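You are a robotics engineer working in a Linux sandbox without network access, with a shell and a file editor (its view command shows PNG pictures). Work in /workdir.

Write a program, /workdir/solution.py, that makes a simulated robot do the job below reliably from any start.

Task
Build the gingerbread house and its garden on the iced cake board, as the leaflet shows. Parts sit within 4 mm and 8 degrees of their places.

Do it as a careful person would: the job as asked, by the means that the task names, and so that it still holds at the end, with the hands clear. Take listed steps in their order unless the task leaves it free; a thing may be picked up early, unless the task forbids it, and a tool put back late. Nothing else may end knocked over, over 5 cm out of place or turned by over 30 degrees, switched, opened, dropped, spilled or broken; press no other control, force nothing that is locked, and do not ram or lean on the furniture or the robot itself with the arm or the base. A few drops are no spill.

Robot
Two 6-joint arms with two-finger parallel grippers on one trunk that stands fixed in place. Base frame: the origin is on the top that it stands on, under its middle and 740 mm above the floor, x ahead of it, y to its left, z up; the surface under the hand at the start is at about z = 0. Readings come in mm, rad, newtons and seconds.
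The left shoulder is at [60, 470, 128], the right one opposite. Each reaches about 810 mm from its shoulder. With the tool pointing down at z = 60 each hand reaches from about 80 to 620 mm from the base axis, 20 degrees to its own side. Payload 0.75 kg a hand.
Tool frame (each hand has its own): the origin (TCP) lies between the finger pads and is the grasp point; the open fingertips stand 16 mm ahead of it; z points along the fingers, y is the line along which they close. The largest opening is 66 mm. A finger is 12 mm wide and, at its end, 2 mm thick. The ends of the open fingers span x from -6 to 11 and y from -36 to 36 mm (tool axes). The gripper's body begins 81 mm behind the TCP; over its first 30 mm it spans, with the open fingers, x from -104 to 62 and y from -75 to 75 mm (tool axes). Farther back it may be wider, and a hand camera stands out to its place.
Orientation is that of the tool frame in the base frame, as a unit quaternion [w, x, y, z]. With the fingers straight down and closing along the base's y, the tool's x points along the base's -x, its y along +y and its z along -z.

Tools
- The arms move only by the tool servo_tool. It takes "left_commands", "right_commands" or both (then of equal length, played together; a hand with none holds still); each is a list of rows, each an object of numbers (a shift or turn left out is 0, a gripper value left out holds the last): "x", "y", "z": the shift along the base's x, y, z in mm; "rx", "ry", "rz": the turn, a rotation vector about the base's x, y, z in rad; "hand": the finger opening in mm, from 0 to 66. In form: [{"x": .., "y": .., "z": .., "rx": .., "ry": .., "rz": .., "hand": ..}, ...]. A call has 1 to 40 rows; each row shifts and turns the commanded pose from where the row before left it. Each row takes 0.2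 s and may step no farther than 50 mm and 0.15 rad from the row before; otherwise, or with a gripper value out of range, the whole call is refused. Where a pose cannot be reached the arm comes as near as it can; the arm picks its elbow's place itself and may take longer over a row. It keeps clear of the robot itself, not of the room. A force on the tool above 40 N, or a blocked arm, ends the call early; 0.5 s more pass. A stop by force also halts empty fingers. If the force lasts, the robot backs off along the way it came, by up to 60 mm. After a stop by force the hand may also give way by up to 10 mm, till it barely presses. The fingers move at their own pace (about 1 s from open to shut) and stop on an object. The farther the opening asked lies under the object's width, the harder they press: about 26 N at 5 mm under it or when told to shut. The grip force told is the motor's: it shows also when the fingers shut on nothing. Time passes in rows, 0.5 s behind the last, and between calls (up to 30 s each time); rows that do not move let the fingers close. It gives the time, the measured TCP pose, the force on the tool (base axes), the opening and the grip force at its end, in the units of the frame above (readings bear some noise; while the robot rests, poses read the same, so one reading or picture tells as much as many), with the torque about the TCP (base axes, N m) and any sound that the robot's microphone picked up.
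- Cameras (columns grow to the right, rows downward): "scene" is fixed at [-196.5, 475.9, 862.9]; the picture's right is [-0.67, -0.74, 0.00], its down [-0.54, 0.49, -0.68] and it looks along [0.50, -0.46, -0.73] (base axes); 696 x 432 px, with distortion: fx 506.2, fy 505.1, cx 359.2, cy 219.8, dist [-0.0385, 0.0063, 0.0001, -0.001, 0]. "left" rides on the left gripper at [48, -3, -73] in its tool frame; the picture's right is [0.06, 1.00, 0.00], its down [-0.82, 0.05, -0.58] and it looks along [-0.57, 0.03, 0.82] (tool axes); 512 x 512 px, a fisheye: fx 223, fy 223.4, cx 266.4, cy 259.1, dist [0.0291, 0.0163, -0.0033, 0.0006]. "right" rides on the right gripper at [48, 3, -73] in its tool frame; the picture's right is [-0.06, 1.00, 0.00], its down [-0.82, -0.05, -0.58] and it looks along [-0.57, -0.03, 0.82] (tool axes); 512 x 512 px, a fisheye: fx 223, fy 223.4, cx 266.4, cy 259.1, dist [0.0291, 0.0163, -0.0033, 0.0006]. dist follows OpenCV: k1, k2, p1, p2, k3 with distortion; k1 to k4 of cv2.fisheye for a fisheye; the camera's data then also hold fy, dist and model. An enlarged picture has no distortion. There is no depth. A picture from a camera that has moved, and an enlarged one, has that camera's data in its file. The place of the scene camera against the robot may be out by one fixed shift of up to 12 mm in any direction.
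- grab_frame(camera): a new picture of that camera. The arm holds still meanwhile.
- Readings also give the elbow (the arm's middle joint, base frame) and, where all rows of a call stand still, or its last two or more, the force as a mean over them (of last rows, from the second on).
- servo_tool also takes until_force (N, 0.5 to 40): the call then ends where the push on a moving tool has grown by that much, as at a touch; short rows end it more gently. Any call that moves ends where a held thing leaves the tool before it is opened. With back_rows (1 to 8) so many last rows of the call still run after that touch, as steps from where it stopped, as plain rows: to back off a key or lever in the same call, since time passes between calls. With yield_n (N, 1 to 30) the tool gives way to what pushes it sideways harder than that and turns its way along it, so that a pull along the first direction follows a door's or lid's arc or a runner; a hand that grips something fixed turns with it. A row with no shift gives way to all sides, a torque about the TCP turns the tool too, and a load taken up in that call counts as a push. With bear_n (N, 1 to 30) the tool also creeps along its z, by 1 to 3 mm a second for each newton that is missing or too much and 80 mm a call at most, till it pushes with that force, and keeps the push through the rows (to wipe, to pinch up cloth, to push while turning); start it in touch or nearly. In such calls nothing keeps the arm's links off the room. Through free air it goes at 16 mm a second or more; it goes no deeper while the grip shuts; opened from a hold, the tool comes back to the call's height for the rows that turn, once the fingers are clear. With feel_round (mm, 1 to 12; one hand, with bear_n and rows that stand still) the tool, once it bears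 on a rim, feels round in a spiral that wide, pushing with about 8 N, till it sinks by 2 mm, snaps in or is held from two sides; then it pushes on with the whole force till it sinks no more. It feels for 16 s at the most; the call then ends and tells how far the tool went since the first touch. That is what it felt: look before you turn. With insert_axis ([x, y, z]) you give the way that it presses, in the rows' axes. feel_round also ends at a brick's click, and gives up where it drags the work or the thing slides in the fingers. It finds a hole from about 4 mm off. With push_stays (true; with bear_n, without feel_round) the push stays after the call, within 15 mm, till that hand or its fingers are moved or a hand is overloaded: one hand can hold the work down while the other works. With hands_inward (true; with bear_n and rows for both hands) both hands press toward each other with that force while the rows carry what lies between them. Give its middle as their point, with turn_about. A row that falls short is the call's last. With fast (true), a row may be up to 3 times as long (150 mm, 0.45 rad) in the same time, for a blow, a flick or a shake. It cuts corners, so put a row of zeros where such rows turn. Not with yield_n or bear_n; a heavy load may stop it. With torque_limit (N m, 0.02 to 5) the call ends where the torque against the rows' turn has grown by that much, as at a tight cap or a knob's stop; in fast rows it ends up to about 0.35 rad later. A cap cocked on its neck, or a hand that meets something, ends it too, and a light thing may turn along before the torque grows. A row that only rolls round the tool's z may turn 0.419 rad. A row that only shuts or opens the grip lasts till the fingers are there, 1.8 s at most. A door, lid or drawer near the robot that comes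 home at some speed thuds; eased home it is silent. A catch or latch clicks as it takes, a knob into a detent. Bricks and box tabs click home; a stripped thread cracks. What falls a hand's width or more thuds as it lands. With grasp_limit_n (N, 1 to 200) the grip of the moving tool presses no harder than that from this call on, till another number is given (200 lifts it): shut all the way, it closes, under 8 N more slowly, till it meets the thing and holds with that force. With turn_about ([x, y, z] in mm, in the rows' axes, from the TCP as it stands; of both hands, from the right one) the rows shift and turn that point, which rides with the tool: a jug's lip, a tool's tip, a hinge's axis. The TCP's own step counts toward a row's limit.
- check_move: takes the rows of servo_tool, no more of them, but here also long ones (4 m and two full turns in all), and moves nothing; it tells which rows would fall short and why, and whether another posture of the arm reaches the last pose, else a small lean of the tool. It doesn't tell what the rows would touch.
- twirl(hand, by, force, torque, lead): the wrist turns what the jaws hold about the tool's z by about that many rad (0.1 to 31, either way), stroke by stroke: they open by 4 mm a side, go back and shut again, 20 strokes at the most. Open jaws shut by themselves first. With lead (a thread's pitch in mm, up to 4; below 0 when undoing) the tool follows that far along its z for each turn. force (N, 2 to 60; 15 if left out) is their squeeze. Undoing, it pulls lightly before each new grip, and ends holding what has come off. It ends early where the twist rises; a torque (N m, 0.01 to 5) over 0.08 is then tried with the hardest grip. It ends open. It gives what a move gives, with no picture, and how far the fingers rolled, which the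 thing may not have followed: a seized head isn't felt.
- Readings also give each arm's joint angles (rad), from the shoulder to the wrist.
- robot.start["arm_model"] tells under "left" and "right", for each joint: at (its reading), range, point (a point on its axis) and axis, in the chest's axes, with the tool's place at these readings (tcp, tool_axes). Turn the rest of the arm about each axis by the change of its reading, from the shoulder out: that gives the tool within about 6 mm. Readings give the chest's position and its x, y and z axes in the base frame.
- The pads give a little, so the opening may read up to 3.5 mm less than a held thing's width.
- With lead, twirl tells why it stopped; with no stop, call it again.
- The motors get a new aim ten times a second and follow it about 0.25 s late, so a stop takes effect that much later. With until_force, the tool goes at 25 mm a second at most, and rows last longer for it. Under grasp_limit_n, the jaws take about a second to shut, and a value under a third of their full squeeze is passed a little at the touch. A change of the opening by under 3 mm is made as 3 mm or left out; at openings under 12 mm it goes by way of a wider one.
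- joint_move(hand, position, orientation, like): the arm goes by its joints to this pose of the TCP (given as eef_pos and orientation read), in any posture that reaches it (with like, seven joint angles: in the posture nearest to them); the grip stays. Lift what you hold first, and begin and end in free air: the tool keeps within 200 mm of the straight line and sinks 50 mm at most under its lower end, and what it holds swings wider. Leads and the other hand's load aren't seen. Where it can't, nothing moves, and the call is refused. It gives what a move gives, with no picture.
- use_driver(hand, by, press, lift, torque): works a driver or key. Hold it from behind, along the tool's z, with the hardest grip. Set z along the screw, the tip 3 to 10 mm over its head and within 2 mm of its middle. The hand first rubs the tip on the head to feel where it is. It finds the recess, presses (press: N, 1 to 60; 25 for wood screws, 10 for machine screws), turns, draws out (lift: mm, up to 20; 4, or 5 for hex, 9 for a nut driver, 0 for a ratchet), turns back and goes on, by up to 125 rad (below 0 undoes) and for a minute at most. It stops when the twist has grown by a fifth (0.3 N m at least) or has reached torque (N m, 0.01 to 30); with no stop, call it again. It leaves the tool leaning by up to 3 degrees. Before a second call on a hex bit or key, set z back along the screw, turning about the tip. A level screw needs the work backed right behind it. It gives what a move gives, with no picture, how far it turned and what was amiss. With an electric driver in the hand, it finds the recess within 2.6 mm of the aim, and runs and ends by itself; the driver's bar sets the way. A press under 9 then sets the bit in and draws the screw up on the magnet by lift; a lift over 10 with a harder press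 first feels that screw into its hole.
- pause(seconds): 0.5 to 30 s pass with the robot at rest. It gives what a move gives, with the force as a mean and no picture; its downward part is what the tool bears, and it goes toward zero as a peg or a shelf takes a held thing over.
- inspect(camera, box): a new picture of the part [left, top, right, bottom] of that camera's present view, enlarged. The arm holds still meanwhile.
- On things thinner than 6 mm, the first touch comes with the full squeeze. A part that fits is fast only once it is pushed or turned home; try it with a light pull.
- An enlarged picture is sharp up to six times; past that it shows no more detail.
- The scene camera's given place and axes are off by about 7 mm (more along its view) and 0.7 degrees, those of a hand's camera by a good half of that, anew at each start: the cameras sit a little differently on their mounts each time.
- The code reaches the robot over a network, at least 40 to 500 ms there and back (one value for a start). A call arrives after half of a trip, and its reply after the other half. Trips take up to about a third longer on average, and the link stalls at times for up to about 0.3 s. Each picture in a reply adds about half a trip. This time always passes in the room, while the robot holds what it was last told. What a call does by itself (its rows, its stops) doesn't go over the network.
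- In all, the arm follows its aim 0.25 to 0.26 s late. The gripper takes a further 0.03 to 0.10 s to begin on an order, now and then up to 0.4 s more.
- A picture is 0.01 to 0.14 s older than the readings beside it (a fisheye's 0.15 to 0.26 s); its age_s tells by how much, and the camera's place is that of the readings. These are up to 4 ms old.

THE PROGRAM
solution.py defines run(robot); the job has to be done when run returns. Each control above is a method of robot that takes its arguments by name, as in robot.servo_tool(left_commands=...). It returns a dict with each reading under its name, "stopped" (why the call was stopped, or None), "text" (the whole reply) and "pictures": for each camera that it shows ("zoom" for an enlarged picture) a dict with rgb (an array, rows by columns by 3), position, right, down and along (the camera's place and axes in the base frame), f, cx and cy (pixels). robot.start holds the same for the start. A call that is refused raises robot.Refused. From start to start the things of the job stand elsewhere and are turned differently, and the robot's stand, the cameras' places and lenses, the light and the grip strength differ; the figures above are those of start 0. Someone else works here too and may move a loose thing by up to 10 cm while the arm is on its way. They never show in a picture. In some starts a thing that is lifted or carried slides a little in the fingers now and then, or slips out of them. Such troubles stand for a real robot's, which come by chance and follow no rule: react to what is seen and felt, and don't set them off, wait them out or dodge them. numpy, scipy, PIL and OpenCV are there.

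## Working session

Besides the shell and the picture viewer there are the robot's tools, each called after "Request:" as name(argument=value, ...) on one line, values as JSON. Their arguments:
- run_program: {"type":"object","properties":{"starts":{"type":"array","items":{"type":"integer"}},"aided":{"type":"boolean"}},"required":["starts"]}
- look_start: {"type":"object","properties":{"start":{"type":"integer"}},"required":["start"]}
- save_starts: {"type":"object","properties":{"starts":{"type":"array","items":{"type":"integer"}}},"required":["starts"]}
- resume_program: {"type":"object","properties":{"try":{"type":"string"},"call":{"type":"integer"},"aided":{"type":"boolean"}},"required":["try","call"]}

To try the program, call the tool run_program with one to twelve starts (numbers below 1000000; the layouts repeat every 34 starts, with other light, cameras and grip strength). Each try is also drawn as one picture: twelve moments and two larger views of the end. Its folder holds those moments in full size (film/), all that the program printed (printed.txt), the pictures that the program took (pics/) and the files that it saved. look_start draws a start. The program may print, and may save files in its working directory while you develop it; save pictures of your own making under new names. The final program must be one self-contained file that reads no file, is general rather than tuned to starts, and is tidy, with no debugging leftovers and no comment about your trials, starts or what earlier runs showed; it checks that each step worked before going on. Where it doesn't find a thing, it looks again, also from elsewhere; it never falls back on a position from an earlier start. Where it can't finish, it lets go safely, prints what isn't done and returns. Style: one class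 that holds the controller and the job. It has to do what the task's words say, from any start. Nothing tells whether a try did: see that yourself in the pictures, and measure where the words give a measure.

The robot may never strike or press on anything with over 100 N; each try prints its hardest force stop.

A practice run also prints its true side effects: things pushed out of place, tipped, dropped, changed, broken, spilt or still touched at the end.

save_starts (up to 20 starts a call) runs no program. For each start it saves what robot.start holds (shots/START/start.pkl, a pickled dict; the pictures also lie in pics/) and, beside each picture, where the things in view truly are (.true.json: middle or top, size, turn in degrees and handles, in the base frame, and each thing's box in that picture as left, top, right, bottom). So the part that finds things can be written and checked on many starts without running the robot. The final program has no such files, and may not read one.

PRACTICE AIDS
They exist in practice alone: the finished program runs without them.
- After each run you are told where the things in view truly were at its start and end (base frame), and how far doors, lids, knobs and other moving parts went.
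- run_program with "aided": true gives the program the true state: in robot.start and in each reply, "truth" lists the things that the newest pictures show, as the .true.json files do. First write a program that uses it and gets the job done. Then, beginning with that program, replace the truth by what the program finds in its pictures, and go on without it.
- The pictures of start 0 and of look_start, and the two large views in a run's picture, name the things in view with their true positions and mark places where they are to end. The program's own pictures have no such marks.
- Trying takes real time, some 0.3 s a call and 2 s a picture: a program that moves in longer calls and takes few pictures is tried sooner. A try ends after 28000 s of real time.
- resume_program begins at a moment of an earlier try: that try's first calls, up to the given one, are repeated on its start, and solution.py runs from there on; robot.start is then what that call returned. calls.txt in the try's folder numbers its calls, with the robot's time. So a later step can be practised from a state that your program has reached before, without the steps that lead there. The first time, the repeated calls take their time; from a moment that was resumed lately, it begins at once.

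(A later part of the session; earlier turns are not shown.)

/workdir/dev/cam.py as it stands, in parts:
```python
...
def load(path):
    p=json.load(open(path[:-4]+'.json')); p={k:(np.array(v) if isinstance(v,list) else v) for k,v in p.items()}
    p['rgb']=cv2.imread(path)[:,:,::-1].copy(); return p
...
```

```bash
cd /workdir; sed -n 455,660p runs/023_start25/log.txt | grep -v "squash\| board q" | sed -E 's/ +/ /g' | cut -c1-150 | head -150
```

```text
[403 1021s] ROUTE roof [('right', array([-0., 0., 16.]), array([-0.61, 0.35, -0.71])), ('left', array([12., 28., 3.]), array([-0.26, -0.97, -0. ]))] 1
[403 1021s] way left 1 [ 17. -14. 98. -0. 96. 17.]
[405 1029s] way right 1 [ 82. 43. 67. -27. 31. -140.]
[407 1032s] see r roof q0.83 ['262/268 0.14'] moved [ 1.1 -3.1 -0.1] [ 0.7 -1.6 1.4] 
[407 1033s] round -285 of 400
[407 1033s] app 22.40 lost 0.0 [ 1.22 -1.89 -1.05] [ 0.73 -1.78 1.76] None
[408 1034s] app 10.42 lost 0.0 [-1.33 -1.34 -1.71] [ 0.68 -0.76 0.45] [-2.5, -15.8, 1.8]
[409 1036s] app 4.43 lost 0.0 [-0.55 -0.63 -0.77] [-0.07 -0.61 0.34] [-2.7, -13.6, 2.4]
[410 1037s] app 2.08 lost 0.0 [-0.2 -0.62 -0.61] [-0.17 -0.27 0.04] [-3.0, -11.9, 3.3]
[411 1038s] app -0.72 lost 0.0 [0.59 1. 1.1 ] [-0. -0.34 0.11] [-2.1, -15.6, 2.4]
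[412 1040s] app 2.92 lost 0.0 [1.94 2.5 2.95] [ 0.2 -0.1 0.03] [2.9, 17.4, -4.1]
[413 1041s] app 3.61 lost 2.0 [-1.8 -1.38 -1.96] [ 0.16 -0.12 0.11] [-2.1, -18.0, 0.8]
[414 1042s] app 3.43 lost 3.3 [-1.57 -4.04 -4.09] [-0.93 0.18 -0.13] [0.0, 2.2, 5.0]
[415 1043s] app 0.70 lost 2.0 [0.81 1.37 1.51] [-0.06 0.04 0.08] [-0.1, 2.4, 4.7]
[416 1044s] app -0.93 lost 0.9 [0.27 1.29 1.2 ] [ 0.41 -0.16 -0.13] [-2.9, -18.6, 1.9]
[417 1046s] app 2.84 lost 0.0 [1.06 4.22 4.01] [ 0.91 -0.09 0.02] [2.5, 19.0, -4.3]
[418 1047s] app 5.73 lost 4.1 [ 0.02 -2.56 -2.13] [ 0.12 0.03 -0.01] [-2.9, -18.6, 0.4]
[419 1048s] app 1.50 lost 2.1 [-0.25 -1.69 -1.53] [-0.15 -0.01 0.03] [-0.7, -2.2, 2.1]
[420 1049s] app -0.44 lost 0.9 [0.38 0.57 0.65] [-0.21 -0.11 -0.08] [-1.1, 3.4, 4.3]
[421 1050s] see r roof q0.79 ['240/248 0.10'] moved [ 0. -0. -0.] [-0. 0. 0.] 
[421 1050s] app 16.63 lost 0.0 [0.43 0.49 0.63] [-0.27 -0.09 -0.02] None
[422 1051s] app 7.49 lost 0.0 [ 0.25 -0.5 -0.33] [-0.04 -0.25 0.01] [-3.2, -18.8, 1.5]
[423 1052s] app 3.07 lost 0.0 [ 0.38 -0.21 -0.01] [ 0.05 -0.31 -0.1 ] [-2.9, -18.7, 2.6]
[424 1053s] app 0.68 lost 0.0 [-0.18 0.32 0.2 ] [ 0.02 -0.26 -0.03] [-2.4, -19.0, 1.0]
[425 1055s] grasped 15.4 17.4 [-0.02 -0.75 0.3 ] [-0.02 0.26 0.03]
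[426 1058s] down lost 1.6 h 26.4 [ 0.3 -0.31 0. ] [-0.14 0.04 -0.02] [2.0, 17.9, -6.0]
[427 1061s] down lost 0.0 h 20.1 [ 0.42 -0.21 0. ] [-0.24 -0.02 -0.06] [1.1, 14.7, -5.7]
[428 1063s] down lost 0.0 h 17.5 [0.83 1.11 0. ] [ 0.08 -0.13 0.02] [0.3, 3.6, -8.0]
[429 1065s] down lost 0.0 h 13.7 [0.46 0.82 0. ] [ 0.29 -0.12 -0.15] [-0.2, 0.4, -8.2]
[430 1068s] down lost 0.0 h 7.4 [0.39 0.03 0. ] [ 0.35 -0.21 -0.19] [-0.1, -0.8, -7.7]
[431 1070s] down lost 0.0 h 0.9 [-0.12 0.44 0. ] [ 0.26 -0.14 -0.08] [-0.5, 0.0, -7.5]
[431 1070s] way right 2 [45. 9. 97. 72. 63. 3.]
[434 1088s] see r roof q0.86 ['173/187 0.11'] moved [ 0. 0.5 -0.3] [0.7 0.6 0.3] 
[434 1089s] round -508 of 647
[435 1091s] way left 1 [ 64. 3. 75. 4. 72. -136.]
[437 1103s] see l roof q0.83 ['163/164 0.10'] moved [0.1 0.7 0.2] [-0.1 -0.1 -0.3] 
[437 1103s] round -510 of 680
[437 1103s] app 22.31 lost 0.0 [-0.35 -1.37 0.68] [-0.01 -0.32 -0.87] None
[438 1106s] app 10.20 lost 0.0 [ 0.96 1.36 -0.5 ] [-0.18 -0.02 -0.21] [0.1, 1.5, 5.0]
[439 1108s] app 3.81 lost 0.0 [-1.04 -0.09 -0.23] [0.03 0.22 0.04] [0.2, -1.1, 6.1]
[440 1110s] app 1.96 lost 0.0 [-0.76 -0.29 -0.04] [ 0.1 0.14 -0.24] [1.8, -1.0, 6.5]
[441 1111s] app -0.66 lost 0.0 [ 0.14 -0.34 0.23] [-0.05 0.19 -0.13] [-0.1, 2.6, 3.4]
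[442 1112s] see l roof q0.80 ['156/158 0.09'] moved [0.1 0.2 0. ] [-0. -0. -0.1] 
[442 1112s] app 15.15 lost 0.0 [ 0.04 -0.83 0.48] [ 0. 0.07 -0.19] None
[443 1115s] app 6.87 lost 0.0 [ 0.37 0.34 -0.09] [-0.04 0.2 -0.23] [0.9, -1.2, 6.9]
[444 1116s] app 3.44 lost 0.0 [0.59 0.09 0.11] [-0.05 0.21 -0.17] [0.9, -1.8, 6.6]
[445 1119s] app 0.53 lost 0.0 [0.79 0.19 0.11] [ 0.03 0.08 -0.08] [-0.5, -0.6, 5.4]
[446 1120s] app -1.25 lost 0.0 [ 0.59 -0.2 0.27] [ 0.13 -0.03 0.02] [-2.7, 2.0, 2.3]
[447 1124s] grasped 5.1 7.0 [-0.1 -0.21 -2.31] [-0.23 0.02 -0.01]
[450 1132s] way right 1 [ 17. -14. 98. -0. 96. 17.]
[451 1139s] way left 2 [ 42. 40. 57. 52. 72. -156.]
[452 1146s] way right 1 [ 32. 11. 97. 38. 65. -45.]
[455 1153s] see lr roof q0.77 ['118/123 0.08', '192/207 0.14'] moved [ 0.3 -0.7 1.1] [-0.2 -0.4 0.7] 
[455 1153s] round -592 of 854
[457 1157s] see lr window gable q0.74 ['45/53 0.07', '27/42 0.10'] moved [ 0.1 -0.2 0.1] [ 0. -0. 0.] 
[457 1157s] see lr doorway gable q0.61 ['17/27 0.05', '31/50 0.24'] moved [0.1 0. 0. ] [0. 0. 0.1] 
[457 1157s] see lr roof q0.76 ['109/119 0.13', '149/168 0.64'] moved [-0. -0. -0.] [ 0. -0. -0.] 
[457 1157s] app 11.16 lost 0.0 [-0.86 0.47 -0.28] [0.41 1.34 0.07] None
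[458 1161s] app 4.97 lost 0.0 [ 0.09 0.34 -0.24] [ 0.04 0.34 -0.37] [-9.9, 9.6, 0.2]
[459 1163s] app 0.69 lost 0.0 [ 0.41 -1.11 0.73] [-0.23 0.21 -0.15] [-16.3, 16.0, 0.3]
[461 1166s] see lr window gable q0.76 ['48/54 0.10', '24/43 0.14'] moved [ 0. -0. -0.] [-0. -0. 0.] 
[461 1166s] see lr doorway gable q0.62 ['13/15 0.15', '21/43 0.38'] moved [ 0. 0. -0.] [0. 0. 0.] 
[461 1167s] see lr roof q0.79 ['110/120 0.09', '188/199 0.51'] moved [-0.1 -0.1 -0. ] [ 0.1 -0. 0. ] 
[461 1167s] ROOM roof 7.012245371877227
[461 1167s] app 7.71 lost 0.0 [ 0.71 -1.09 0.71] [-0.36 0.3 -0.13] None
[462 1170s] app 2.60 lost 0.0 [-0.04 0.51 -0.34] [-0.1 0.2 -0.04] [-8.9, 8.9, -0.2]
[463 1171s] app 2.39 lost 0.9 [-1. 1.86 -1.23] [0.48 0.66 0.08] [4.3, -1.8, 3.9]
[464 1173s] app -1.78 lost 0.0 [ 0.99 -2.61 1.74] [-0.23 -0.11 -0.08] [5.4, -3.3, 5.2]
[465 1177s] app 2.94 lost 0.0 [-0.52 -3.07 2.1 ] [-0.75 -0.16 -0.08] [-1.8, 0.7, -1.6]
[466 1180s] app 4.50 lost 2.8 [-1.26 3.94 -2.63] [ 0.14 0.16 -0.42] [-16.8, 17.3, -0.7]
[467 1181s] app -1.36 lost 0.0 [ 1.78 -2.28 1.48] [-0.23 -0.16 0.13] [13.5, -12.8, 1.5]
[468 1183s] app 4.11 lost 0.0 [-0.06 -2.56 1.74] [-0.47 -0.73 -0.43] [-0.8, -1.0, -2.3]
[469 1185s] app 7.87 lost 5.4 [-0.98 2.83 -1.88] [0.09 0.46 0.05] [-15.3, 15.4, -0.1]
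[470 1187s] app 4.01 lost 4.4 [ 0.45 1.51 -1.05] [0.07 0.36 0.14] [1.8, -1.4, 4.1]
[471 1189s] app 1.51 lost 3.6 [ 0.18 0.25 -0.17] [0.07 0.36 0.18] [3.1, -3.0, 5.6]
[472 1190s] app 0.21 lost 3.1 [ 0.26 1.27 -0.87] [0.56 0.28 0.15] [4.8, -3.8, 4.3]
[473 1192s] app -1.77 lost 1.5 [ 1.17 -1.84 1.21] [-0.21 -0.02 0.15] [-15.6, 13.4, 0.0]
[474 1194s] app 2.77 lost 0.0 [-0.77 -3.18 2.19] [-0.52 -0.61 0.2 ] [-1.5, -0.2, -1.9]
[475 1196s] app 0.44 lost 0.0 [-0.33 0.18 -0.11] [-0.13 0.15 -0.12] [5.1, -2.7, 0.5]
[476 1197s] down lost 4.7 h 20.5 [-1.19 2.88 -1.91] [ 0.18 0.47 -0.2 ] [-17.1, 15.3, 0.0]
[479 1202s] see lr window gable q0.73 ['51/59 0.08', '22/38 0.14'] moved [-0.2 0.5 -0.1] [-0.2 -0.2 0.1] 
[479 1202s] see lr doorway gable q0.62 ['3/8 0.96', '19/37 0.14'] moved [0.2 0.1 0. ] [-0.3 0. 0.1] 
[479 1202s] see lr roof q0.80 ['112/122 0.09', '205/228 0.28'] moved [ 0. -0. -0.1] [ 0.1 -0.1 -0. ] 
[479 1202s] DOWN 0 True height 18.3 top 18.3
[480 1205s] down lost 1.3 h 10.2 [-0.55 -2.71 1.86] [-0.59 0.6 0.23] [17.9, -17.9, 1.0]
[481 1208s] down lost 0.0 h 4.6 [ 0.25 -0.64 0.42] [-0.41 -0.11 -0.21] [-1.3, 0.0, -0.7]
[482 1210s] down lost 0.0 h -1.2 [-0.57 -0.07 0.07] [-0.3 0. -0.2] [17.2, -16.2, 0.2]
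[482 1210s] app 8.32 lost 0.0 [-0.57 -0.07 0.07] [-0.3 0. -0.2] [17.2, -16.2, 0.2]
[483 1212s] app 7.67 lost 2.4 [ 0.33 1.78 -1.22] [ 0. 0.43 -0.04] [-8.2, 8.4, 0.4]
[484 1214s] app 5.68 lost 3.2 [ 0.3 2.83 -1.93] [0.44 0.82 0.14] [2.9, -0.5, 4.5]
[485 1216s] app 2.10 lost 1.8 [ 1.25 0.39 -0.31] [ 0.34 -0.01 0.02] [1.7, -2.0, 4.8]
[486 1218s] app -0.98 lost 0.0 [-0.18 -1.54 1.05] [-0.04 -0.05 -0.14] [-13.9, 12.7, -0.1]
[487 1220s] app 1.59 lost 0.0 [-1.28 -1.93 1.36] [-0.18 -0.27 -0.09] [15.0, -14.3, 0.0]
[488 1222s] app 2.81 lost 2.0 [-0.9 0.38 -0.22] [-0.26 0.01 -0.11] [-5.8, 6.3, -0.3]
[489 1224s] app 1.86 lost 2.3 [-0.15 0.62 -0.42] [-0.24 0.12 -0.13] [5.1, -3.2, 3.5]
[490 1226s] app -0.16 lost 1.2 [ 0.57 -0.4 0.25] [-0.26 0.01 -0.06] [5.5, -3.2, 3.8]
[492 1230s] see lr window gable q0.76 ['46/54 0.08', '24/41 0.13'] moved [0.1 0.2 0. ] [ 0. 0.1 -0.1] 
[492 1230s] see lr doorway gable q0.66 ['9/15 0.63', '24/41 0.11'] moved [-0. 0.5 -0. ] [ 0.1 0. -0.1] 
[492 1230s] see lr roof q0.80 ['106/113 0.08', '187/202 0.30'] moved [-0. 0. 0.1] [ 0.1 -0. 0. ] 
[492 1230s] ROOM roof 6.596366502751638
[492 1230s] app 6.83 lost 0.0 [ 0.3 -0.05 0.02] [-0.36 0.17 -0.32] None
[493 1234s] app 5.36 lost 1.1 [ 0.55 1.28 -0.89] [ 0.13 -0.03 -0.31] [-15.2, 15.1, 0.4]
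[494 1235s] app 2.21 lost 0.0 [ 0.4 0.65 -0.46] [ 0.15 0.01 -0.19] [-13.8, 15.1, -0.3]
[495 1237s] app 1.20 lost 0.0 [ 0.2 0.68 -0.47] [ 0.15 0.01 -0.19] [-11.5, 12.4, 0.0]
[496 1238s] app -0.04 lost 0.0 [-0.02 0.27 -0.18] [0.31 0.32 0.05] [2.1, 0.1, 3.8]
[497 1240s] down lost 0.0 h 14.3 [-1.01 0.26 -0.14] [ 0.27 0.09 -0.22] [-0.1, 1.5, 1.8]
[498 1242s] down lost 0.0 h 10.6 [ 0.5 -1.04 0.68] [ 0.04 -0.14 -0.18] [-14.6, 14.5, 0.4]
[499 1244s] down lost 0.0 h 7.7 [ 0.11 -1.18 0.8 ] [ 0.04 -0.14 -0.17] [-9.6, 11.4, 0.8]
[500 1247s] down lost 0.0 h 4.7 [ 0.51 -0.89 0.59] [ 0.06 -0.14 -0.16] [-13.9, 15.0, -0.7]
[501 1249s] down lost 0.0 h 2.1 [-0.96 0.97 -0.62] [ 0.22 0.03 -0.05] [-14.8, 16.1, -0.4]
[502 1252s] down lost 0.6 h 1.1 [-0.35 1.22 -0.82] [ 0.33 -0.19 -0.22] [-4.2, 7.9, 3.1]
[503 1255s] down lost 1.6 h 0.4 [-0.64 1.73 -1.15] [ 0.56 -0.06 -0.17] [-0.6, 4.2, 6.5]
[506 1262s] see lr window gable q0.69 ['58/67 0.10', '21/27 0.14'] moved [-0. -0.3 0.1] [0.9 0.8 0.2] 
[506 1262s] see lr doorway gable q0.66 ['0/1 9.00', '16/23 0.16'] moved [-0.1 -0.1 -0.1] [ 0.2 0.2 -0.1] 
[506 1262s] see lr roof q0.82 ['84/89 0.13', '214/220 0.39'] moved [ 0. -0.4 0.1] [-0.2 0.2 -0. ] 
[506 1262s] DOWN 1 True height -0.7 top 0.7
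[511 1275s] see lr window gable q0.76 ['60/73 0.08', '24/30 0.12'] moved [ 0.1 -0.2 -0.1] [-0.8 -0.6 0.1] 
[511 1275s] see lr doorway gable q0.68 ['28/36 0.22', '12/23 0.11'] moved [-0.1 -0.5 0.2] [ 0.4 -0.2 0.3] 
[511 1275s] see lr roof q0.83 ['119/130 0.17', '207/229 0.43'] moved [-0.7 1.9 -0.5] [ 0.4 -0. 0.2] 
[511 1275s] PLACED roof attempt 1 True miss 0.87 mm 0.40 deg
[511 1275s] ROUTE roof [('left', array([ 0., 0., 14.]), array([ 0.13, -0.22, -0.97]))] 1.0762318089709344
[511 1275s] way right 1 [ 17. -14. 98. -0. 96. 17.]
[513 1280s] way left 1 [ 39. -4. 127. 2. 72. -17.]
[515 1287s] see l roof q0.79 ['216/225 0.07'] moved [ 1.9 -0.4 1.6] [ 1.4 -0.9 -0.4] 
[515 1288s] round -297 of 374
[515 1288s] app 19.87 lost 0.0 [0.36 0.65 0.08] [ 1.43 -1.16 -0.17] None
[516 1289s] app 10.72 lost 0.0 [-0.06 -0.88 -0.17] [ 1.02 -0.02 -0.4 ] [2.1, -1.0, 5.8]
[517 1291s] app 4.87 lost 0.0 [ 0.79 0.37 -0.04] [ 0.42 0.1 -0.1 ] [2.5, 0.3, 5.4]
[518 1291s] app 0.54 lost 0.0 [-0.11 0.16 0.05] [ 0.29 0.02 -0.03] [-1.7, -0.6, 4.9]
[519 1293s] see l roof q0.81 ['197/206 0.07'] moved [ 0.1 -0. 0.2] [-0. -0.1 -0. ] 
[519 1293s] app 17.11 lost 0.0 [0.06 0.3 0.06] [ 0.22 -0.08 -0.05] None
[520 1295s] app 7.46 lost 0.0 [-1.65 0.29 0.28] [-0.21 -0.22 -0.35] [0.0, -2.6, 6.6]
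[521 1296s] app 3.41 lost 0.0 [-0.17 -0.37 -0.06] [-0.1 -0.17 -0.18] [1.6, -0.6, 6.7]
[522 1297s] app 1.25 lost 0.0 [ 0.08 -0.16 -0.05] [-0.08 -0.19 -0.14] [2.1, -1.0, 6.7]
[523 1299s] grasped 15.4 17.4 [ 0.12 -0.12 1.24] [0.08 0.19 0.14]
[524 1301s] down lost 0.0 h 23.1 [1.47 0.14 0. ] [-0.13 -0.18 0.27] [6.0, -3.2, -6.3]
[525 1304s] down lost 0.0 h 18.0 [ 0.94 -0.45 0. ] [-0.12 -0.04 0.2 ] [0.1, -0.1, -9.8]
[526 1306s] down lost 0.0 h 13.1 [ 0.29 -0.91 0. ] [ 0.05 -0.46 0.11] [-0.3, -1.4, -10.0]
[527 1308s] down lost 0.0 h 6.7 [-0.92 0.34 0. ] [ 0.07 -0.31 0.12] [1.4, 0.2, -10.1]
[528 1310s] down lost 0.0 h 0.5 [0.84 1.38 0. ] [-0.19 -0.19 -0.11] [1.1, -0.2, -9.6]
[528 1310s] way left 2 [ 46. 36. 60. 35. 71. -24.]
[529 1321s] way right 1 [47. 4. 99. 20. 45. 4.]
[532 1330s] see lr roof q0.81 ['132/146 0.17', '179/185 0.10'] moved [-0.1 -0.7 0.2] [ 0.2 -0. -0.1] 
[532 1330s] round -301 of 430
[534 1333s] see lr window gable q0.82 ['25/30 0.28', '31/34 0.19'] moved [-0.5 -0. 0. ] [-0.1 0. 0.2] 
[534 1333s] see lr doorway gable q0.73 ['19/27 0.40', '22/27 0.23'] moved [-0.2 -0.1 -0. ] [-0. 0.1 0.2] 
[534 1334s] see lr roof q0.76 ['130/144 0.21', '167/171 0.60'] moved [0. 0.1 0. ] [ 0. -0. -0.] 
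[534 1334s] app 10.67 lost 0.0 [-0.13 -0.63 -0.42] [0.16 0.16 0.68] None
[535 1337s] app -0.52 lost 0.0 [-0.28 1.92 1.27] [-0.29 -0.11 0.44] [15.4, -15.4, 1.5]
[536 1338s] app -2.98 lost 0.0 [0.73 1.58 1.08] [-0.6 -0.4 0.24] [16.4, -16.8, 0.6]
```

```bash
cd /workdir; cat > tmp/hf.py <<'E'
import pickle,sys,numpy as np
rows=pickle.load(open('runs/%s/rows.pkl'%sys.argv[1],'rb'))
for k in range(int(sys.argv[2]),int(sys.argv[3])):
    c,a,r=rows[k-1]
    if 'left_ft_force' not in r or c!='servo_tool': continue
    h=[x for x in a if x.endswith('_commands')][0]
    extra=[x for x in r if x.startswith('heard') or 'sound' in x]
    print(k,h[0],len(a[h]),'H%s'%a[h][0]['hand'] if 'hand' in a[h][0] else '', 'L',np.round(r['left_ft_force']).astype(int),np.round(r['left_wrist_torque'],1),r['left_width'],r['left_grasp_force'],np.round(r['left_eef_pos']),'R',np.round(r['right_ft_force']).astype(int),r['right_width'],r['right_grasp_force'],np.round(r['right_eef_pos']),extra)
E
python3 tmp/hf.py 023_start25 404 456
```

```text
404 l 26  L [ 1 -2 -7] [-0.2 -0.3 -0. ] 21.3 0.0 [330. 385. 263.] R [ 3  5 -4] 20.8 0.1 [287. -24.  97.] []
405 r 2 H31.4 L [ 2 -2 -6] [-0.2 -0.3 -0. ] 21.3 0.1 [330. 385. 264.] R [2 5 3] 30.8 0.2 [287. -23.  97.] []
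406 r 16  L [ 3 -2 -3] [-0.2 -0.2 -0. ] 21.3 0.0 [330. 385. 265.] R [ -2 -16   3] 30.8 0.0 [193. 176.  57.] []
408 r 6  L [ 3 -1 -4] [-0.2 -0.3 -0. ] 21.3 0.2 [330. 386. 266.] R [ -2 -16   2] 30.8 0.2 [200. 183.  49.] []
409 r 4  L [ 4 -1 -3] [-0.2 -0.2  0. ] 21.3 0.0 [330. 386. 266.] R [ -3 -14   2] 30.8 0.1 [201. 186.  44.] []
410 r 3  L [ 4  0 -3] [-0.1 -0.2  0. ] 21.3 0.1 [331. 386. 267.] R [ -3 -12   3] 30.8 0.0 [201. 187.  42.] []
411 r 2  L [ 4  0 -2] [-0.1 -0.2  0. ] 21.3 0.1 [330. 386. 267.] R [ -2 -16   2] 30.8 0.0 [201. 188.  38.] []
412 r 4  L [ 3 -2 -1] [-0.2 -0.2  0. ] 21.3 0.0 [330. 386. 267.] R [ 3 17 -4] 30.8 0.0 [199. 184.  39.] []
413 r 3  L [ 4 -1 -2] [-0.1 -0.1 -0. ] 21.3 0.1 [330. 386. 267.] R [ -2 -18   1] 30.8 0.0 [202. 187.  44.] []
414 r 3  L [ 3 -1 -1] [-0.1 -0.2  0. ] 21.3 0.1 [330. 386. 268.] R [0 2 5] 30.8 0.1 [202. 190.  46.] []
415 r 3  L [ 4 -1  0] [-0.1 -0.1 -0. ] 21.3 0.0 [330. 386. 268.] R [0 2 5] 30.8 0.0 [200. 186.  39.] []
416 r 2  L [ 3 -1 -1] [-0.1 -0.1  0. ] 21.3 0.1 [330. 386. 268.] R [ -3 -19   2] 30.8 0.1 [202. 187.  38.] []
417 r 4  L [4 0 0] [-0.1 -0.1  0. ] 21.3 0.1 [330. 386. 268.] R [ 2 19 -4] 30.8 0.0 [200. 182.  38.] []
418 r 3  L [ 3 -1  0] [-0.1 -0.1  0. ] 21.3 0.0 [330. 386. 268.] R [ -3 -19   0] 30.8 0.0 [200. 187.  46.] []
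419 r 3  L [4 0 0] [-0.1 -0.1  0. ] 21.3 0.1 [330. 386. 268.] R [-1 -2  2] 30.8 0.0 [201. 189.  42.] []
420 r 2  L [ 3 -1  0] [-0.1 -0.1 -0. ] 21.3 0.2 [330. 386. 268.] R [-1  3  4] 30.8 0.1 [201. 188.  39.] []
422 r 5  L [ 3 -1  0] [-0.1 -0.1  0. ] 21.3 0.1 [330. 386. 269.] R [ -3 -19   2] 30.8 0.1 [204. 195.  33.] []
423 r 3  L [ 4 -1  0] [-0.1 -0.1  0. ] 21.3 0.1 [330. 386. 269.] R [ -3 -19   3] 30.8 0.1 [206. 197.  30.] []
424 r 2  L [ 2 -2 -1] [-0.1 -0.   0. ] 21.3 0.1 [330. 386. 269.] R [ -2 -19   1] 30.8 0.2 [207. 198.  28.] []
425 r 2 H0.0 L [ 2 -1  0] [-0.1 -0.   0. ] 21.3 0.2 [330. 386. 269.] R [ -2 -12   5] 15.4 13.9 [209. 198.  28.] []
426 r 4  L [2 0 0] [-0. -0. -0.] 21.3 0.0 [330. 386. 269.] R [ 2 18 -6] 15.4 13.7 [208. 198.  30.] []
427 r 4  L [2 0 0] [-0.  0.  0.] 21.3 0.1 [330. 386. 269.] R [ 1 15 -6] 15.4 14.0 [208. 198.  36.] []
428 r 4  L [ 2 -1  0] [-0.  0. -0.] 21.3 0.1 [330. 386. 269.] R [ 0  4 -8] 15.4 14.5 [208. 197.  39.] []
429 r 4  L [2 0 0] [-0. -0. -0.] 21.3 0.1 [330. 386. 269.] R [ 0  0 -8] 15.4 13.9 [208. 197.  43.] []
430 r 4  L [3 0 1] [-0. -0.  0.] 21.3 0.0 [329. 386. 269.] R [ 0 -1 -8] 15.4 13.6 [208. 198.  49.] []
431 r 3  L [2 0 0] [-0. -0.  0.] 21.3 0.1 [329. 386. 269.] R [ 0  0 -8] 15.4 13.8 [209. 198.  56.] []
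432 r 40  L [1 0 1] [0. 0. 0.] 21.3 0.1 [329. 386. 270.] R [ 9 14 -1] 15.4 13.9 [266.  26. 176.] []
433 r 15  L [ 2 -1  0] [-0.  0. -0.] 21.3 0.1 [329. 386. 270.] R [ 7  9 -2] 15.4 14.1 [271. -20. 254.] []
435 l 2 H21.0 L [ 2 -1  0] [ 0.  -0.  -0.1] 21.3 0.1 [329. 386. 270.] R [ 5  7 -3] 15.4 14.0 [271. -21. 255.] []
436 l 39  L [-5 12 -8] [0.3 0.1 0. ] 21.3 0.1 [254.  46. 318.] R [ 4  4 -2] 15.4 13.7 [270. -21. 256.] []
438 l 6  L [0 2 5] [ 0.3  0.2 -0. ] 21.3 0.1 [256.  38. 309.] R [ 4  4 -2] 15.4 13.7 [270. -22. 257.] []
439 l 4  L [ 0 -1  6] [ 0.4  0.1 -0. ] 21.3 0.0 [260.  36. 304.] R [ 3  4 -2] 15.4 14.0 [270. -22. 257.] []
440 l 2  L [ 2 -1  6] [ 0.4  0.2 -0.1] 21.3 0.0 [260.  35. 302.] R [ 4  4 -2] 15.4 14.1 [270. -22. 257.] []
441 l 2  L [0 3 3] [ 0.3  0.2 -0.1] 21.3 0.0 [260.  34. 299.] R [ 3  4 -2] 15.4 14.2 [270. -22. 257.] []
443 l 4  L [ 1 -1  7] [ 0.4  0.2 -0.1] 21.3 0.1 [261.  29. 293.] R [ 4  5 -2] 15.4 14.1 [270. -22. 258.] []
444 l 3  L [ 1 -2  7] [ 0.4  0.2 -0. ] 21.3 0.0 [262.  28. 290.] R [ 3  4 -2] 15.4 14.0 [270. -22. 258.] []
445 l 2  L [ 0 -1  5] [0.4 0.2 0. ] 21.3 0.0 [263.  26. 287.] R [ 3  3 -3] 15.4 14.1 [270. -22. 258.] []
446 l 2  L [-3  2  2] [0.3 0.  0. ] 21.3 0.1 [263.  26. 286.] R [ 3  2 -2] 15.4 13.6 [270. -22. 258.] []
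447 l 2 H0.0 L [-3  1  0] [ 0.2 -0.1  0. ] 5.1 15.5 [262.  24. 285.] R [ 4  5 -2] 15.9 15.7 [269. -22. 258.] []
448 r 2  L [-4  1  0] [ 0.  -0.1  0. ] 5.1 16.4 [262.  24. 285.] R [ 0  0 -2] 15.9 15.5 [269. -22. 258.] []
449 r 2 H31.4 L [-3  5  1] [-0.3 -0.   0. ] 5.1 15.4 [263.  25. 284.] R [-2 -1 -2] 30.8 0.0 [269. -22. 258.] []
450 r 8  L [-4  4  0] [-0.3 -0.1  0. ] 5.1 15.7 [264.  25. 284.] R [ 9 10  1] 30.8 0.1 [282. -56. 271.] []
451 r 18  L [-3  5 -1] [-0.2 -0.   0. ] 5.1 15.3 [264.  25. 284.] R [ 2  1 -6] 30.8 0.0 [ 332. -386.  264.] []
452 l 19  L [-13  10   0] [ 0.  -0.2  0.2] 5.1 15.4 [388. -33. 162.] R [ 3  1 -4] 30.8 0.0 [ 332. -386.  266.] []
453 r 17  L [-10   8   0] [ 0.  -0.2  0.2] 5.1 16.2 [388. -33. 162.] R [-9 -6 -1] 30.8 0.0 [ 377. -146.  157.] []
```

```bash
cd /workdir; cat runs/023_start25/printed.txt | tail -5; python3 - <<'E'
import pickle,collections
for run in ['023_start25','023_start24','023_start21','023_start20']:
    rows=pickle.load(open('runs/%s/rows.pkl'%run,'rb'))
    keys=collections.defaultdict(list)
    for k,(c,a,r) in enumerate(rows,1):
        if c=='servo_tool':
            for x in r: keys[x[:50]].append(k)
    print(run,{x:(v if len(v)<12 else len(v)) for x,v in keys.items() if len(v)<300})
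E
python3 tmp/hf.py 023_start25 476 560 | cut -c1-75 | grep " l "; sed -n 455,732p runs/023_start25/log.txt | grep -v "squash\| board q" | sed -E 's/ +/ /g' | cut -c1-150 | tail -n +150 | grep -v "see "
```

```text
The house and its garden are built.
17 placed 1188 calls 279 pics 2824 s 466 MB
023_start25 {'left_mean force': 67, 'right_mean force': 67}
023_start24 {'left_mean force': 72, 'right_mean force': 72}
023_start21 {'left_mean force': 77, 'right_mean force': 77, 'stopped in row 6 (left hand)': [844]}
023_start20 {"left joints allow a turn about the tool's z of": 275, 'left_mean force': 69, 'right_mean force': 69}
476 l 3  L [-17  15   0] [-0.1 -0.1  0.1] 5.1 16.5 [389. -44. 150.] R [-2 -
477 l 2  L [  9 -10   1] [ 0.   0.2 -0. ] 5.1 15.7 [390. -44. 150.] R [-2 -
480 l 4  L [ 18 -18   1] [ 0.  -0.2  0.2] 5.1 15.6 [388. -38. 148.] R [-2 -
481 l 4  L [-1  0 -1] [-0.2 -0.2  0.3] 5.1 16.1 [388. -36. 154.] R [-2 -1  
482 l 4  L [ 17 -16   0] [-0.1 -0.2  0.3] 5.1 15.8 [389. -34. 159.] R [-2 -
483 l 3  L [-8  8  0] [ 0.2  0.1 -0.3] 5.1 15.8 [388. -36. 160.] R [-1  0  
484 l 3  L [3 0 4] [ 0.2  0.2 -0.3] 5.1 16.0 [388. -38. 159.] R [ 0 -2  0] 
485 l 3  L [ 2 -2  5] [ 0.2  0.1 -0.4] 5.1 15.6 [387. -37. 154.] R [-2 -1  
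486 l 2  L [-14  13   0] [ 0.   0.2 -0.2] 5.1 16.1 [388. -37. 150.] R [-1 -
487 l 4  L [ 15 -14   0] [-0.2 -0.2  0.3] 5.1 15.6 [390. -36. 152.] R [-1 -
488 l 2  L [-6  6  0] [ 0.  0. -0.] 5.1 15.9 [389. -37. 155.] R [-1  0  0] 
489 l 2  L [ 5 -3  4] [ 0.2  0.1 -0.2] 5.1 15.5 [388. -38. 154.] R [-2  0  
490 l 2  L [ 6 -3  4] [ 0.3  0.1 -0.4] 5.1 16.0 [388. -38. 152.] R [-1 -1  
493 l 3  L [-15  15   0] [ 0.2  0.1 -0.2] 5.1 15.7 [388. -40. 152.] R [-1 -
494 l 3  L [-14  15   0] [ 0.2  0.1 -0.3] 5.1 15.7 [388. -41. 149.] R [-1  
495 l 2  L [-12  12   0] [ 0.2  0.1 -0.3] 5.1 15.7 [388. -42. 148.] R [-2  
496 l 2  L [2 0 4] [ 0.2  0.2 -0.3] 5.1 15.7 [388. -42. 146.] R [ 0 -1  0] 
497 l 3  L [0 2 2] [ 0.2  0.1 -0.3] 5.1 15.6 [389. -44. 143.] R [0 0 1] 30.
498 l 3  L [-15  14   0] [ 0.1  0.  -0.2] 5.1 15.8 [388. -45. 140.] R [ 0 -
499 l 3  L [-10  11   1] [ 0.2  0.2 -0.3] 5.1 15.5 [388. -47. 137.] R [0 0 
500 l 3  L [-14  15  -1] [ 0.2  0.1 -0.3] 5.1 15.4 [388. -49. 135.] R [0 0 
501 l 3  L [-15  16   0] [ 0.1  0.1 -0.2] 5.1 15.7 [389. -52. 134.] R [-1  
502 l 3  L [-4  8  3] [ 0.2  0.1 -0.3] 5.1 15.7 [389. -53. 133.] R [-1  0  
503 l 3  L [-1  4  6] [ 0.2  0.1 -0.3] 5.1 15.6 [389. -53. 133.] R [0 0 0] 
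504 l 2  L [-10   8   0] [-0.2 -0.1  0.2] 5.1 15.5 [390. -53. 133.] R [-1  
507 l 2  L [1 0 0] [-0.1  0.2 -0.1] 5.1 15.5 [390. -53. 133.] R [-1  0  0] 
508 l 2 H21.0 L [ 2 -2  0] [ 0.   0.2 -0.1] 21.1 0.1 [390. -53. 133.] R [-1
509 l 8  L [ 18 -17  -1] [-0.2 -0.1  0.4] 21.1 0.0 [402. -26. 155.] R [ 0 -
513 l 2 H31.4 L [ 12 -11  -1] [-0.1  0.1  0. ] 31.1 0.0 [401. -25. 157.] R 
514 l 34  L [ 9 -8 -1] [0.1 0.3 0.1] 31.1 0.0 [241. 314.  71.] R [4 1 0] 30
516 l 5  L [ 2 -1  6] [0.2 0.4 0. ] 31.1 0.1 [240. 318.  62.] R [5 2 1] 30.
517 l 4  L [2 0 5] [0.2 0.4 0. ] 31.1 0.0 [238. 318.  56.] R [5 1 0] 30.8 0
518 l 3  L [-2 -1  5] [-0.   0.   0.1] 31.1 0.0 [238. 319.  52.] R [4 2 0] 
520 l 5  L [ 0 -3  7] [0.2 0.3 0. ] 31.1 0.1 [239. 321.  42.] R [4 1 0] 30.
521 l 3  L [ 2 -1  7] [ 0.3  0.3 -0. ] 31.1 0.2 [237. 322.  39.] R [3 2 0] 
522 l 2  L [ 2 -1  7] [ 0.2  0.3 -0.1] 31.1 0.1 [236. 323.  37.] R [3 1 0] 
523 l 2 H0.0 L [ 6 -3 12] [ 0.3  0.3 -0. ] 15.4 14.0 [235. 323.  36.] R [2 
524 l 4  L [ 6 -3 -6] [ 0.1  0.  -0. ] 15.4 13.8 [234. 323.  41.] R [4 1 0]
525 l 4  L [  0   0 -10] [-0.3 -0.3  0. ] 15.4 14.2 [234. 323.  46.] R [3 1
526 l 4  L [  0  -1 -10] [-0.2 -0.4 -0. ] 15.4 14.2 [235. 324.  51.] R [3 1
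527 l 4  L [  1   0 -10] [-0.2 -0.4 -0.1] 15.4 13.5 [236. 322.  57.] R [2 1
528 l 4  L [  1   0 -10] [-0.3 -0.3  0. ] 15.4 14.0 [234. 321.  63.] R [3 1
529 l 31  L [-5  5  2] [ 0.4  0.2 -0.2] 15.4 14.2 [378. -17. 151.] R [3 1 0
535 l 4  L [ 15 -15   2] [ 0.3  0.2 -0.2] 15.4 13.9 [379. -14. 139.] R [ 0 
536 l 2  L [ 16 -17   1] [ 0.3  0.2 -0.2] 15.4 14.1 [378. -12. 138.] R [-1 
537 l 5  L [-13  13  -4] [-0.3 -0.2  0.2] 15.4 14.0 [379. -16. 150.] R [-1 
538 l 4  L [ 17 -18   1] [ 0.3  0.2 -0.2] 15.4 13.2 [378. -15. 142.] R [-1 
539 l 2  L [ 16 -17   1] [ 0.3  0.2 -0.2] 15.4 14.2 [379. -12. 140.] R [-1 
542 l 3  L [ 17 -16   1] [ 0.3  0.2 -0.2] 15.4 13.4 [379. -10. 137.] R [-1 
543 l 2  L [ 16 -17   0] [ 0.3  0.2 -0.2] 15.4 14.2 [379.  -8. 136.] R [-2 
544 l 3  L [ 15 -17   0] [ 0.3  0.2 -0.2] 15.4 14.0 [379.  -7. 134.] R [-1 
545 l 3  L [ 16 -17   0] [ 0.3  0.2 -0.2] 15.4 13.9 [380.  -5. 131.] R [-2 
546 l 3  L [ 16 -16   0] [ 0.3  0.2 -0.2] 15.4 14.2 [380.  -5. 129.] R [-1 
547 l 3  L [ 15 -16   0] [ 0.3  0.2 -0.2] 15.4 13.5 [379.  -3. 125.] R [-2 
548 l 3  L [ 14 -13  -1] [ 0.2  0.2 -0.2] 15.4 14.2 [380.  -1. 124.] R [-1 
549 l 3  L [ 16 -15   0] [ 0.3  0.2 -0.2] 15.4 13.7 [380.   0. 122.] R [-2 
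550 l 3  L [ 15 -16   0] [ 0.3  0.2 -0.3] 15.4 13.5 [380.   2. 121.] R [-2 
551 l 2  L [ 0 -1 -1] [-0.1  0.   0.1] 15.4 13.7 [380.   2. 121.] R [-1 -2 
554 l 2  L [ 1 -1 -2] [-0.1  0.   0. ] 15.4 14.0 [380.   2. 121.] R [ 0 -2 
555 l 2 H31.4 L [-5  4 -4] [-0.2 -0.2  0.3] 31.6 0.1 [380.   2. 121.] R [-1
556 l 8  L [ 7 -7 -4] [-0.1  0.1 -0. ] 31.6 0.0 [386.  23. 152.] R [ 0 -1  
559 l 23  L [11 -4  5] [-0.2 -0.3  0. ] 31.6 0.2 [330. 385. 264.] R [ 0 -1 
[536 1338s] app -2.98 lost 0.0 [0.73 1.58 1.08] [-0.6 -0.4 0.24] [16.4, -16.8, 0.6]
[537 1340s] app 9.85 lost 0.0 [-1.33 -1.24 -0.88] [-0.23 0.17 -0.3 ] [-12.7, 12.9, -4.3]
[538 1342s] app 2.48 lost 0.0 [0.83 1.22 0.84] [-0.07 -0.32 0.1 ] [16.7, -17.6, 0.6]
[539 1343s] app -0.65 lost 0.0 [-0.14 0.44 0.29] [-0.1 -0.33 0.14] [16.4, -17.1, 0.8]
[541 1346s] ROOM roof 8.0
[541 1346s] app 6.62 lost 0.0 [0.09 0.73 0.49] [-0.38 -0.19 0.08] None
[542 1349s] app 2.50 lost 0.0 [0.13 0.68 0.46] [-0.34 -0.17 -0.12] [17.4, -16.3, 0.8]
[543 1350s] app 0.75 lost 0.0 [-0.02 -0.25 -0.17] [-0.35 -0.18 -0.09] [15.8, -17.2, 0.1]
[544 1352s] down lost 0.0 h 16.6 [ 0.5 -0.24 -0.14] [-0.27 -0.05 0.08] [15.4, -17.1, -0.1]
[545 1353s] down lost 0.0 h 13.2 [-0.23 -0.58 -0.4 ] [-0.36 -0.16 0.15] [15.5, -16.7, -0.2]
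[546 1356s] down lost 0.0 h 11.0 [-0.33 0.14 0.08] [-0.11 0.15 -0.14] [16.1, -16.1, 0.5]
[547 1358s] down lost 0.0 h 6.9 [0.69 0.37 0.27] [-0.12 0.14 -0.06] [15.4, -15.5, -0.4]
[548 1361s] down lost 0.0 h 4.9 [ 0.16 -0.12 -0.07] [-0.08 -0.02 0.05] [14.2, -12.6, -1.0]
[549 1363s] down lost 0.0 h 2.6 [-0.04 -0.07 -0.05] [-0.04 0.1 0.16] [15.8, -15.4, 0.0]
[550 1365s] down lost 0.0 h 0.6 [-0.03 -0.53 -0.35] [0.09 0.12 0.18] [15.1, -15.6, -0.4]
[553 1372s] DOWN 0 True height -0.9 top 0.3
[558 1382s] PLACED roof attempt 0 True miss 0.58 mm 0.23 deg
[558 1382s] ROUTE chimney [('right', array([ 0., 0., 24.]), array([-0.26, 0. , -0.97]))] 0.8797508756409894
[558 1382s] way left 1 [ 17. -14. 98. -0. 96. 17.]
[560 1387s] way right 1 [ 60. -7. 131. 7. 70. 30.]
[562 1390s] app 22.74 lost 0.0 [ 1.25 -4.41 0.28] [-0.46 1.47 -6.6 ] None
[563 1391s] app 11.29 lost 0.0 [ 1.02 -1.03 -0.1 ] [-0.55 0.57 -2.38] [-0.3, 1.6, 4.5]
[564 1392s] app 5.25 lost 0.0 [-0.66 -0.02 0.15] [ 0.03 0.35 -1.04] [-0.1, 1.7, 5.7]
[565 1393s] app 1.65 lost 0.0 [-0.62 0.72 0.05] [-0.16 0.12 -0.18] [-0.2, 1.2, 5.6]
[566 1394s] app -0.09 lost 0.0 [-0.6 -0.21 0.16] [-0.26 0.1 -0.16] [1.2, -0.5, 5.4]
[567 1395s] app 17.01 lost 0.0 [-0. -0.2 0.02] [-0.21 -0.08 -0.19] None
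[568 1396s] app 8.17 lost 0.0 [ 0.22 -0.17 -0.04] [ 0.02 -0.04 -0.2 ] [1.0, 1.3, 5.8]
[569 1397s] app 3.15 lost 0.0 [ 0.52 0.01 -0.14] [ 0.03 -0.04 -0.19] [0.4, -0.5, 5.5]
[570 1398s] app 0.69 lost 0.0 [ 1.1 0.26 -0.31] [-0.07 -0.29 -0.39] [0.0, -2.2, 5.9]
[571 1399s] app -1.02 lost 0.0 [-0.16 0.56 -0.02] [ 0.37 -0.1 -0.34] [-1.8, 0.0, 5.4]
[572 1400s] grasped 20.2 22 [-0.1 -0.57 -0.98] [-0.37 0.1 0.34]
[573 1402s] down lost 0.0 h 22.7 [0.37 0.32 0. ] [ 0.07 -0.47 -0.01] [0.2, 0.8, -9.0]
[574 1404s] down lost 0.0 h 16.9 [-0.27 0.35 0. ] [ 0.08 -0. -0.14] [0.2, 0.1, -9.2]
[575 1406s] down lost 0.0 h 11.2 [ 0.38 -0.65 0. ] [ 0.11 -0.12 -0.04] [1.0, -0.7, -8.8]
[576 1408s] down lost 0.0 h 5.1 [-0.32 0.13 0. ] [-0.12 -0.05 0.09] [0.0, 0.7, -8.8]
[577 1410s] down lost 0.0 h -1.3 [-0.3 0.32 0. ] [-0.23 -0.05 0.23] [0.8, 0.3, -9.3]
[577 1410s] way right 2 [ 48. 28. 62. 9. 80. 140.]
[578 1420s] way left 1 [ 80. 26. 66. -45. 79. 49.]
[583 1432s] app 10.93 lost 0.0 [-2.43 0.86 -0. ] [1.06 1.33 0.34] None
[584 1435s] app 1.32 lost 0.0 [ 0.37 -0.52 0. ] [ 0.51 0.28 -0.19] [5.4, 6.6, 3.7]
[590 1444s] ROOM chimney 8.0
[590 1444s] app 7.38 lost 0.0 [ 0.37 -0.76 0. ] [ 0.28 0.62 -0.18] None
[591 1447s] app 2.86 lost 0.0 [ 0.29 -0.77 0. ] [ 0.1 0.46 -0.12] [4.0, 5.5, 4.0]
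[592 1448s] app 0.12 lost 0.0 [ 0.45 -0.09 0. ] [ 0.09 0.3 -0.14] [5.1, 6.4, 3.9]
[593 1449s] app 0.33 lost 0.5 [-0.05 0.59 -0. ] [-0.15 0.07 -0.17] [0.9, 1.2, 3.4]
[594 1451s] app -0.18 lost 0.4 [ 0.44 0.09 -0. ] [-0.16 0.07 -0.17] [-2.9, -3.2, 0.2]
[595 1452s] app -0.58 lost 0.3 [ 0.57 -0.15 0. ] [-0.24 -0.01 -0.18] [-6.1, -5.3, -0.7]
[596 1453s] app 1.31 lost 2.3 [-0.37 -0.26 0. ] [-0.32 0.08 -0.17] [-12.9, -12.5, -4.8]
[597 1455s] app -1.25 lost 0.5 [-0.04 0.25 -0. ] [-0.08 -0.03 -0.03] [5.4, 4.2, 4.2]
[598 1456s] down lost 0.0 h 6.9 [-0.53 -0.21 0. ] [-0.15 0.05 -0.01] [4.4, 2.9, 4.8]
[599 1458s] down lost 0.3 h 5.8 [ 0.31 0.03 -0. ] [-0.07 -0.04 0.06] [4.4, 3.6, 4.1]
[600 1460s] down lost 0.0 h 2.1 [-0.27 -0.81 0. ] [-0.31 0.22 0.02] [0.6, 1.2, 2.3]
[601 1464s] down lost 1.5 h 1.8 [ 0.01 -0.81 0. ] [-0.32 0.06 -0. ] [1.7, 3.6, 7.6]
[602 1467s] down lost 0.0 h -0.5 [-0.74 -0.78 0. ] [-0.8 0.23 0.12] [9.0, 9.9, 9.2]
[609 1487s] DOWN 0 True height -1.2 top -0.8
[614 1497s] PLACED chimney attempt 0 True miss 1.15 mm 1.28 deg
```

View /workdir/runs/023_start25/film.png

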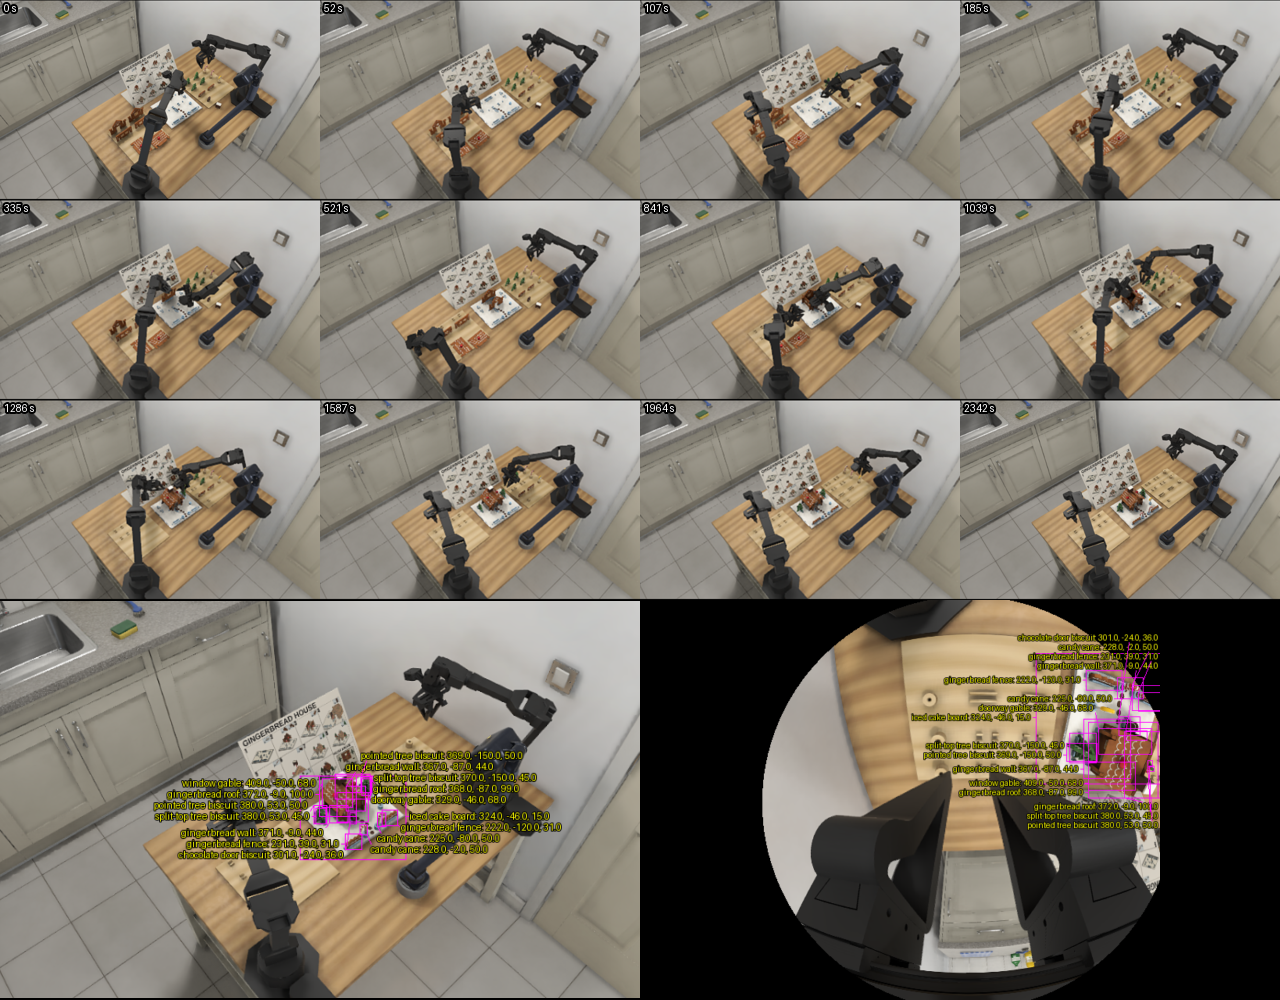

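```bash
cd /workdir; ls runs | grep 016; python3 - <<'E'
import pickle,collections,glob,os
for run in sorted(glob.glob('runs/016*')):
    if not os.path.exists(run+'/rows.pkl'): continue
    rows=pickle.load(open(run+'/rows.pkl','rb'))
    keys=collections.defaultdict(list)
    for k,(c,a,r) in enumerate(rows,1):
        if c=='servo_tool':
            for x in r: keys[x[:40]].append(k)
    print(run,len(rows),{x:(v if len(v)<6 else len(v)) for x,v in keys.items() if len(v)<30})
E
sed -n '425p;447p;450p;476p;511p;523p;558p;614p' runs/023_start25/calls.txt | cut -c1-200; cat dev/main1.py; grep -n "roof" src/kit.py src/plan.py
```

```text
016_start36
016_start37
016_start38
016_start39
016_start40
016_start41
016_start42
016_start43
runs/016_start36 1595 {'stopped in row 9 (left hand)': [466], 'right hand out of reach, approached as f': [1273], 'heard': [1352]}
runs/016_start38 1215 {}
runs/016_start39 1125 {}
runs/016_start40 1502 {'stopped in row 3 (left hand)': [403]}
runs/016_start41 1328 {}
runs/016_start42 1282 {'left hand out of reach, approached as fa': [1117], 'the left forearm leant on something, up ': [1117], 'stops so far': [1280], 'stopped in row 2 (left hand)': [1280]}
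runs/016_start43 477 {'left_mean force': 28, 'right_mean force': 28, 'left hand out of reach, approached as fa': [420, 422], 'stops so far': 20, 'stopped in row 6 (left hand)': [436]}
425 914.8 s servo_tool
447 963.4 s servo_tool
450 968.4 s servo_tool
476 1011.9 s servo_tool
511 1056.9 s inspect
523 1084.0 s servo_tool
558 1137.7 s inspect
614 1226.1 s inspect
def run(robot):
    watchdog(LIMIT); pickle.dump(dict(robot.start),open('start.pkl','wb')); robot=Count(robot); b=Builder(robot)
    if ONLY: LEAFLET[:]=[x for x in LEAFLET if x.name in ONLY]
    try: b.build()
    except BaseException as e:
        traceback.print_exc(file=LOG); print('FAILED',repr(e))
    import resource
    print(sum(p.goal is not None for p in b.parts),'placed',robot.n,'calls',robot.pics,'pics',round(time.time()-T0),'s',resource.getrusage(0).ru_maxrss//1024,'MB'); LOG.flush(); signal.alarm(0); pickle.dump(robot.rows,open('rows.pkl','wb'))
LIMIT=4000
ONLY=None
src/kit.py:21:# A biscuit's frame lies in the middle of its foot, with x along it and z up. A roof's frame lies under it.
src/kit.py:140:    roof_frame = pose(0, -41.7, THICK / 2, roll=-90)
src/kit.py:143:    slab = (GINGER, [carry(roof_frame, piece) for piece in notched(57.6, 83.4, 4.83, 13.9, (1.9, 3.7))])
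src/kit.py:144:    roof = solid(slab, (RED, [lathe([(8.6, THICK), (8.6, 16.4), (6.55, 22.8)], sides=14)]))
src/kit.py:158:    eaves = rim_to_rim([(51.2, 6), (-51.2, 6)], 12.8, 6, spare=6, within=roof_frame)
src/kit.py:164:        'roof': kind(roof, gumdrop + eaves + faces(solid(slab), 12.5, roof_frame @ pose(z=6), 3),
src/kit.py:188:           + [step('roof', pose(31.1 * s, 45, ICING + 77.1, 90 * s, roll=45), 14.2, -34 * s) for s in (1, -1)]
```

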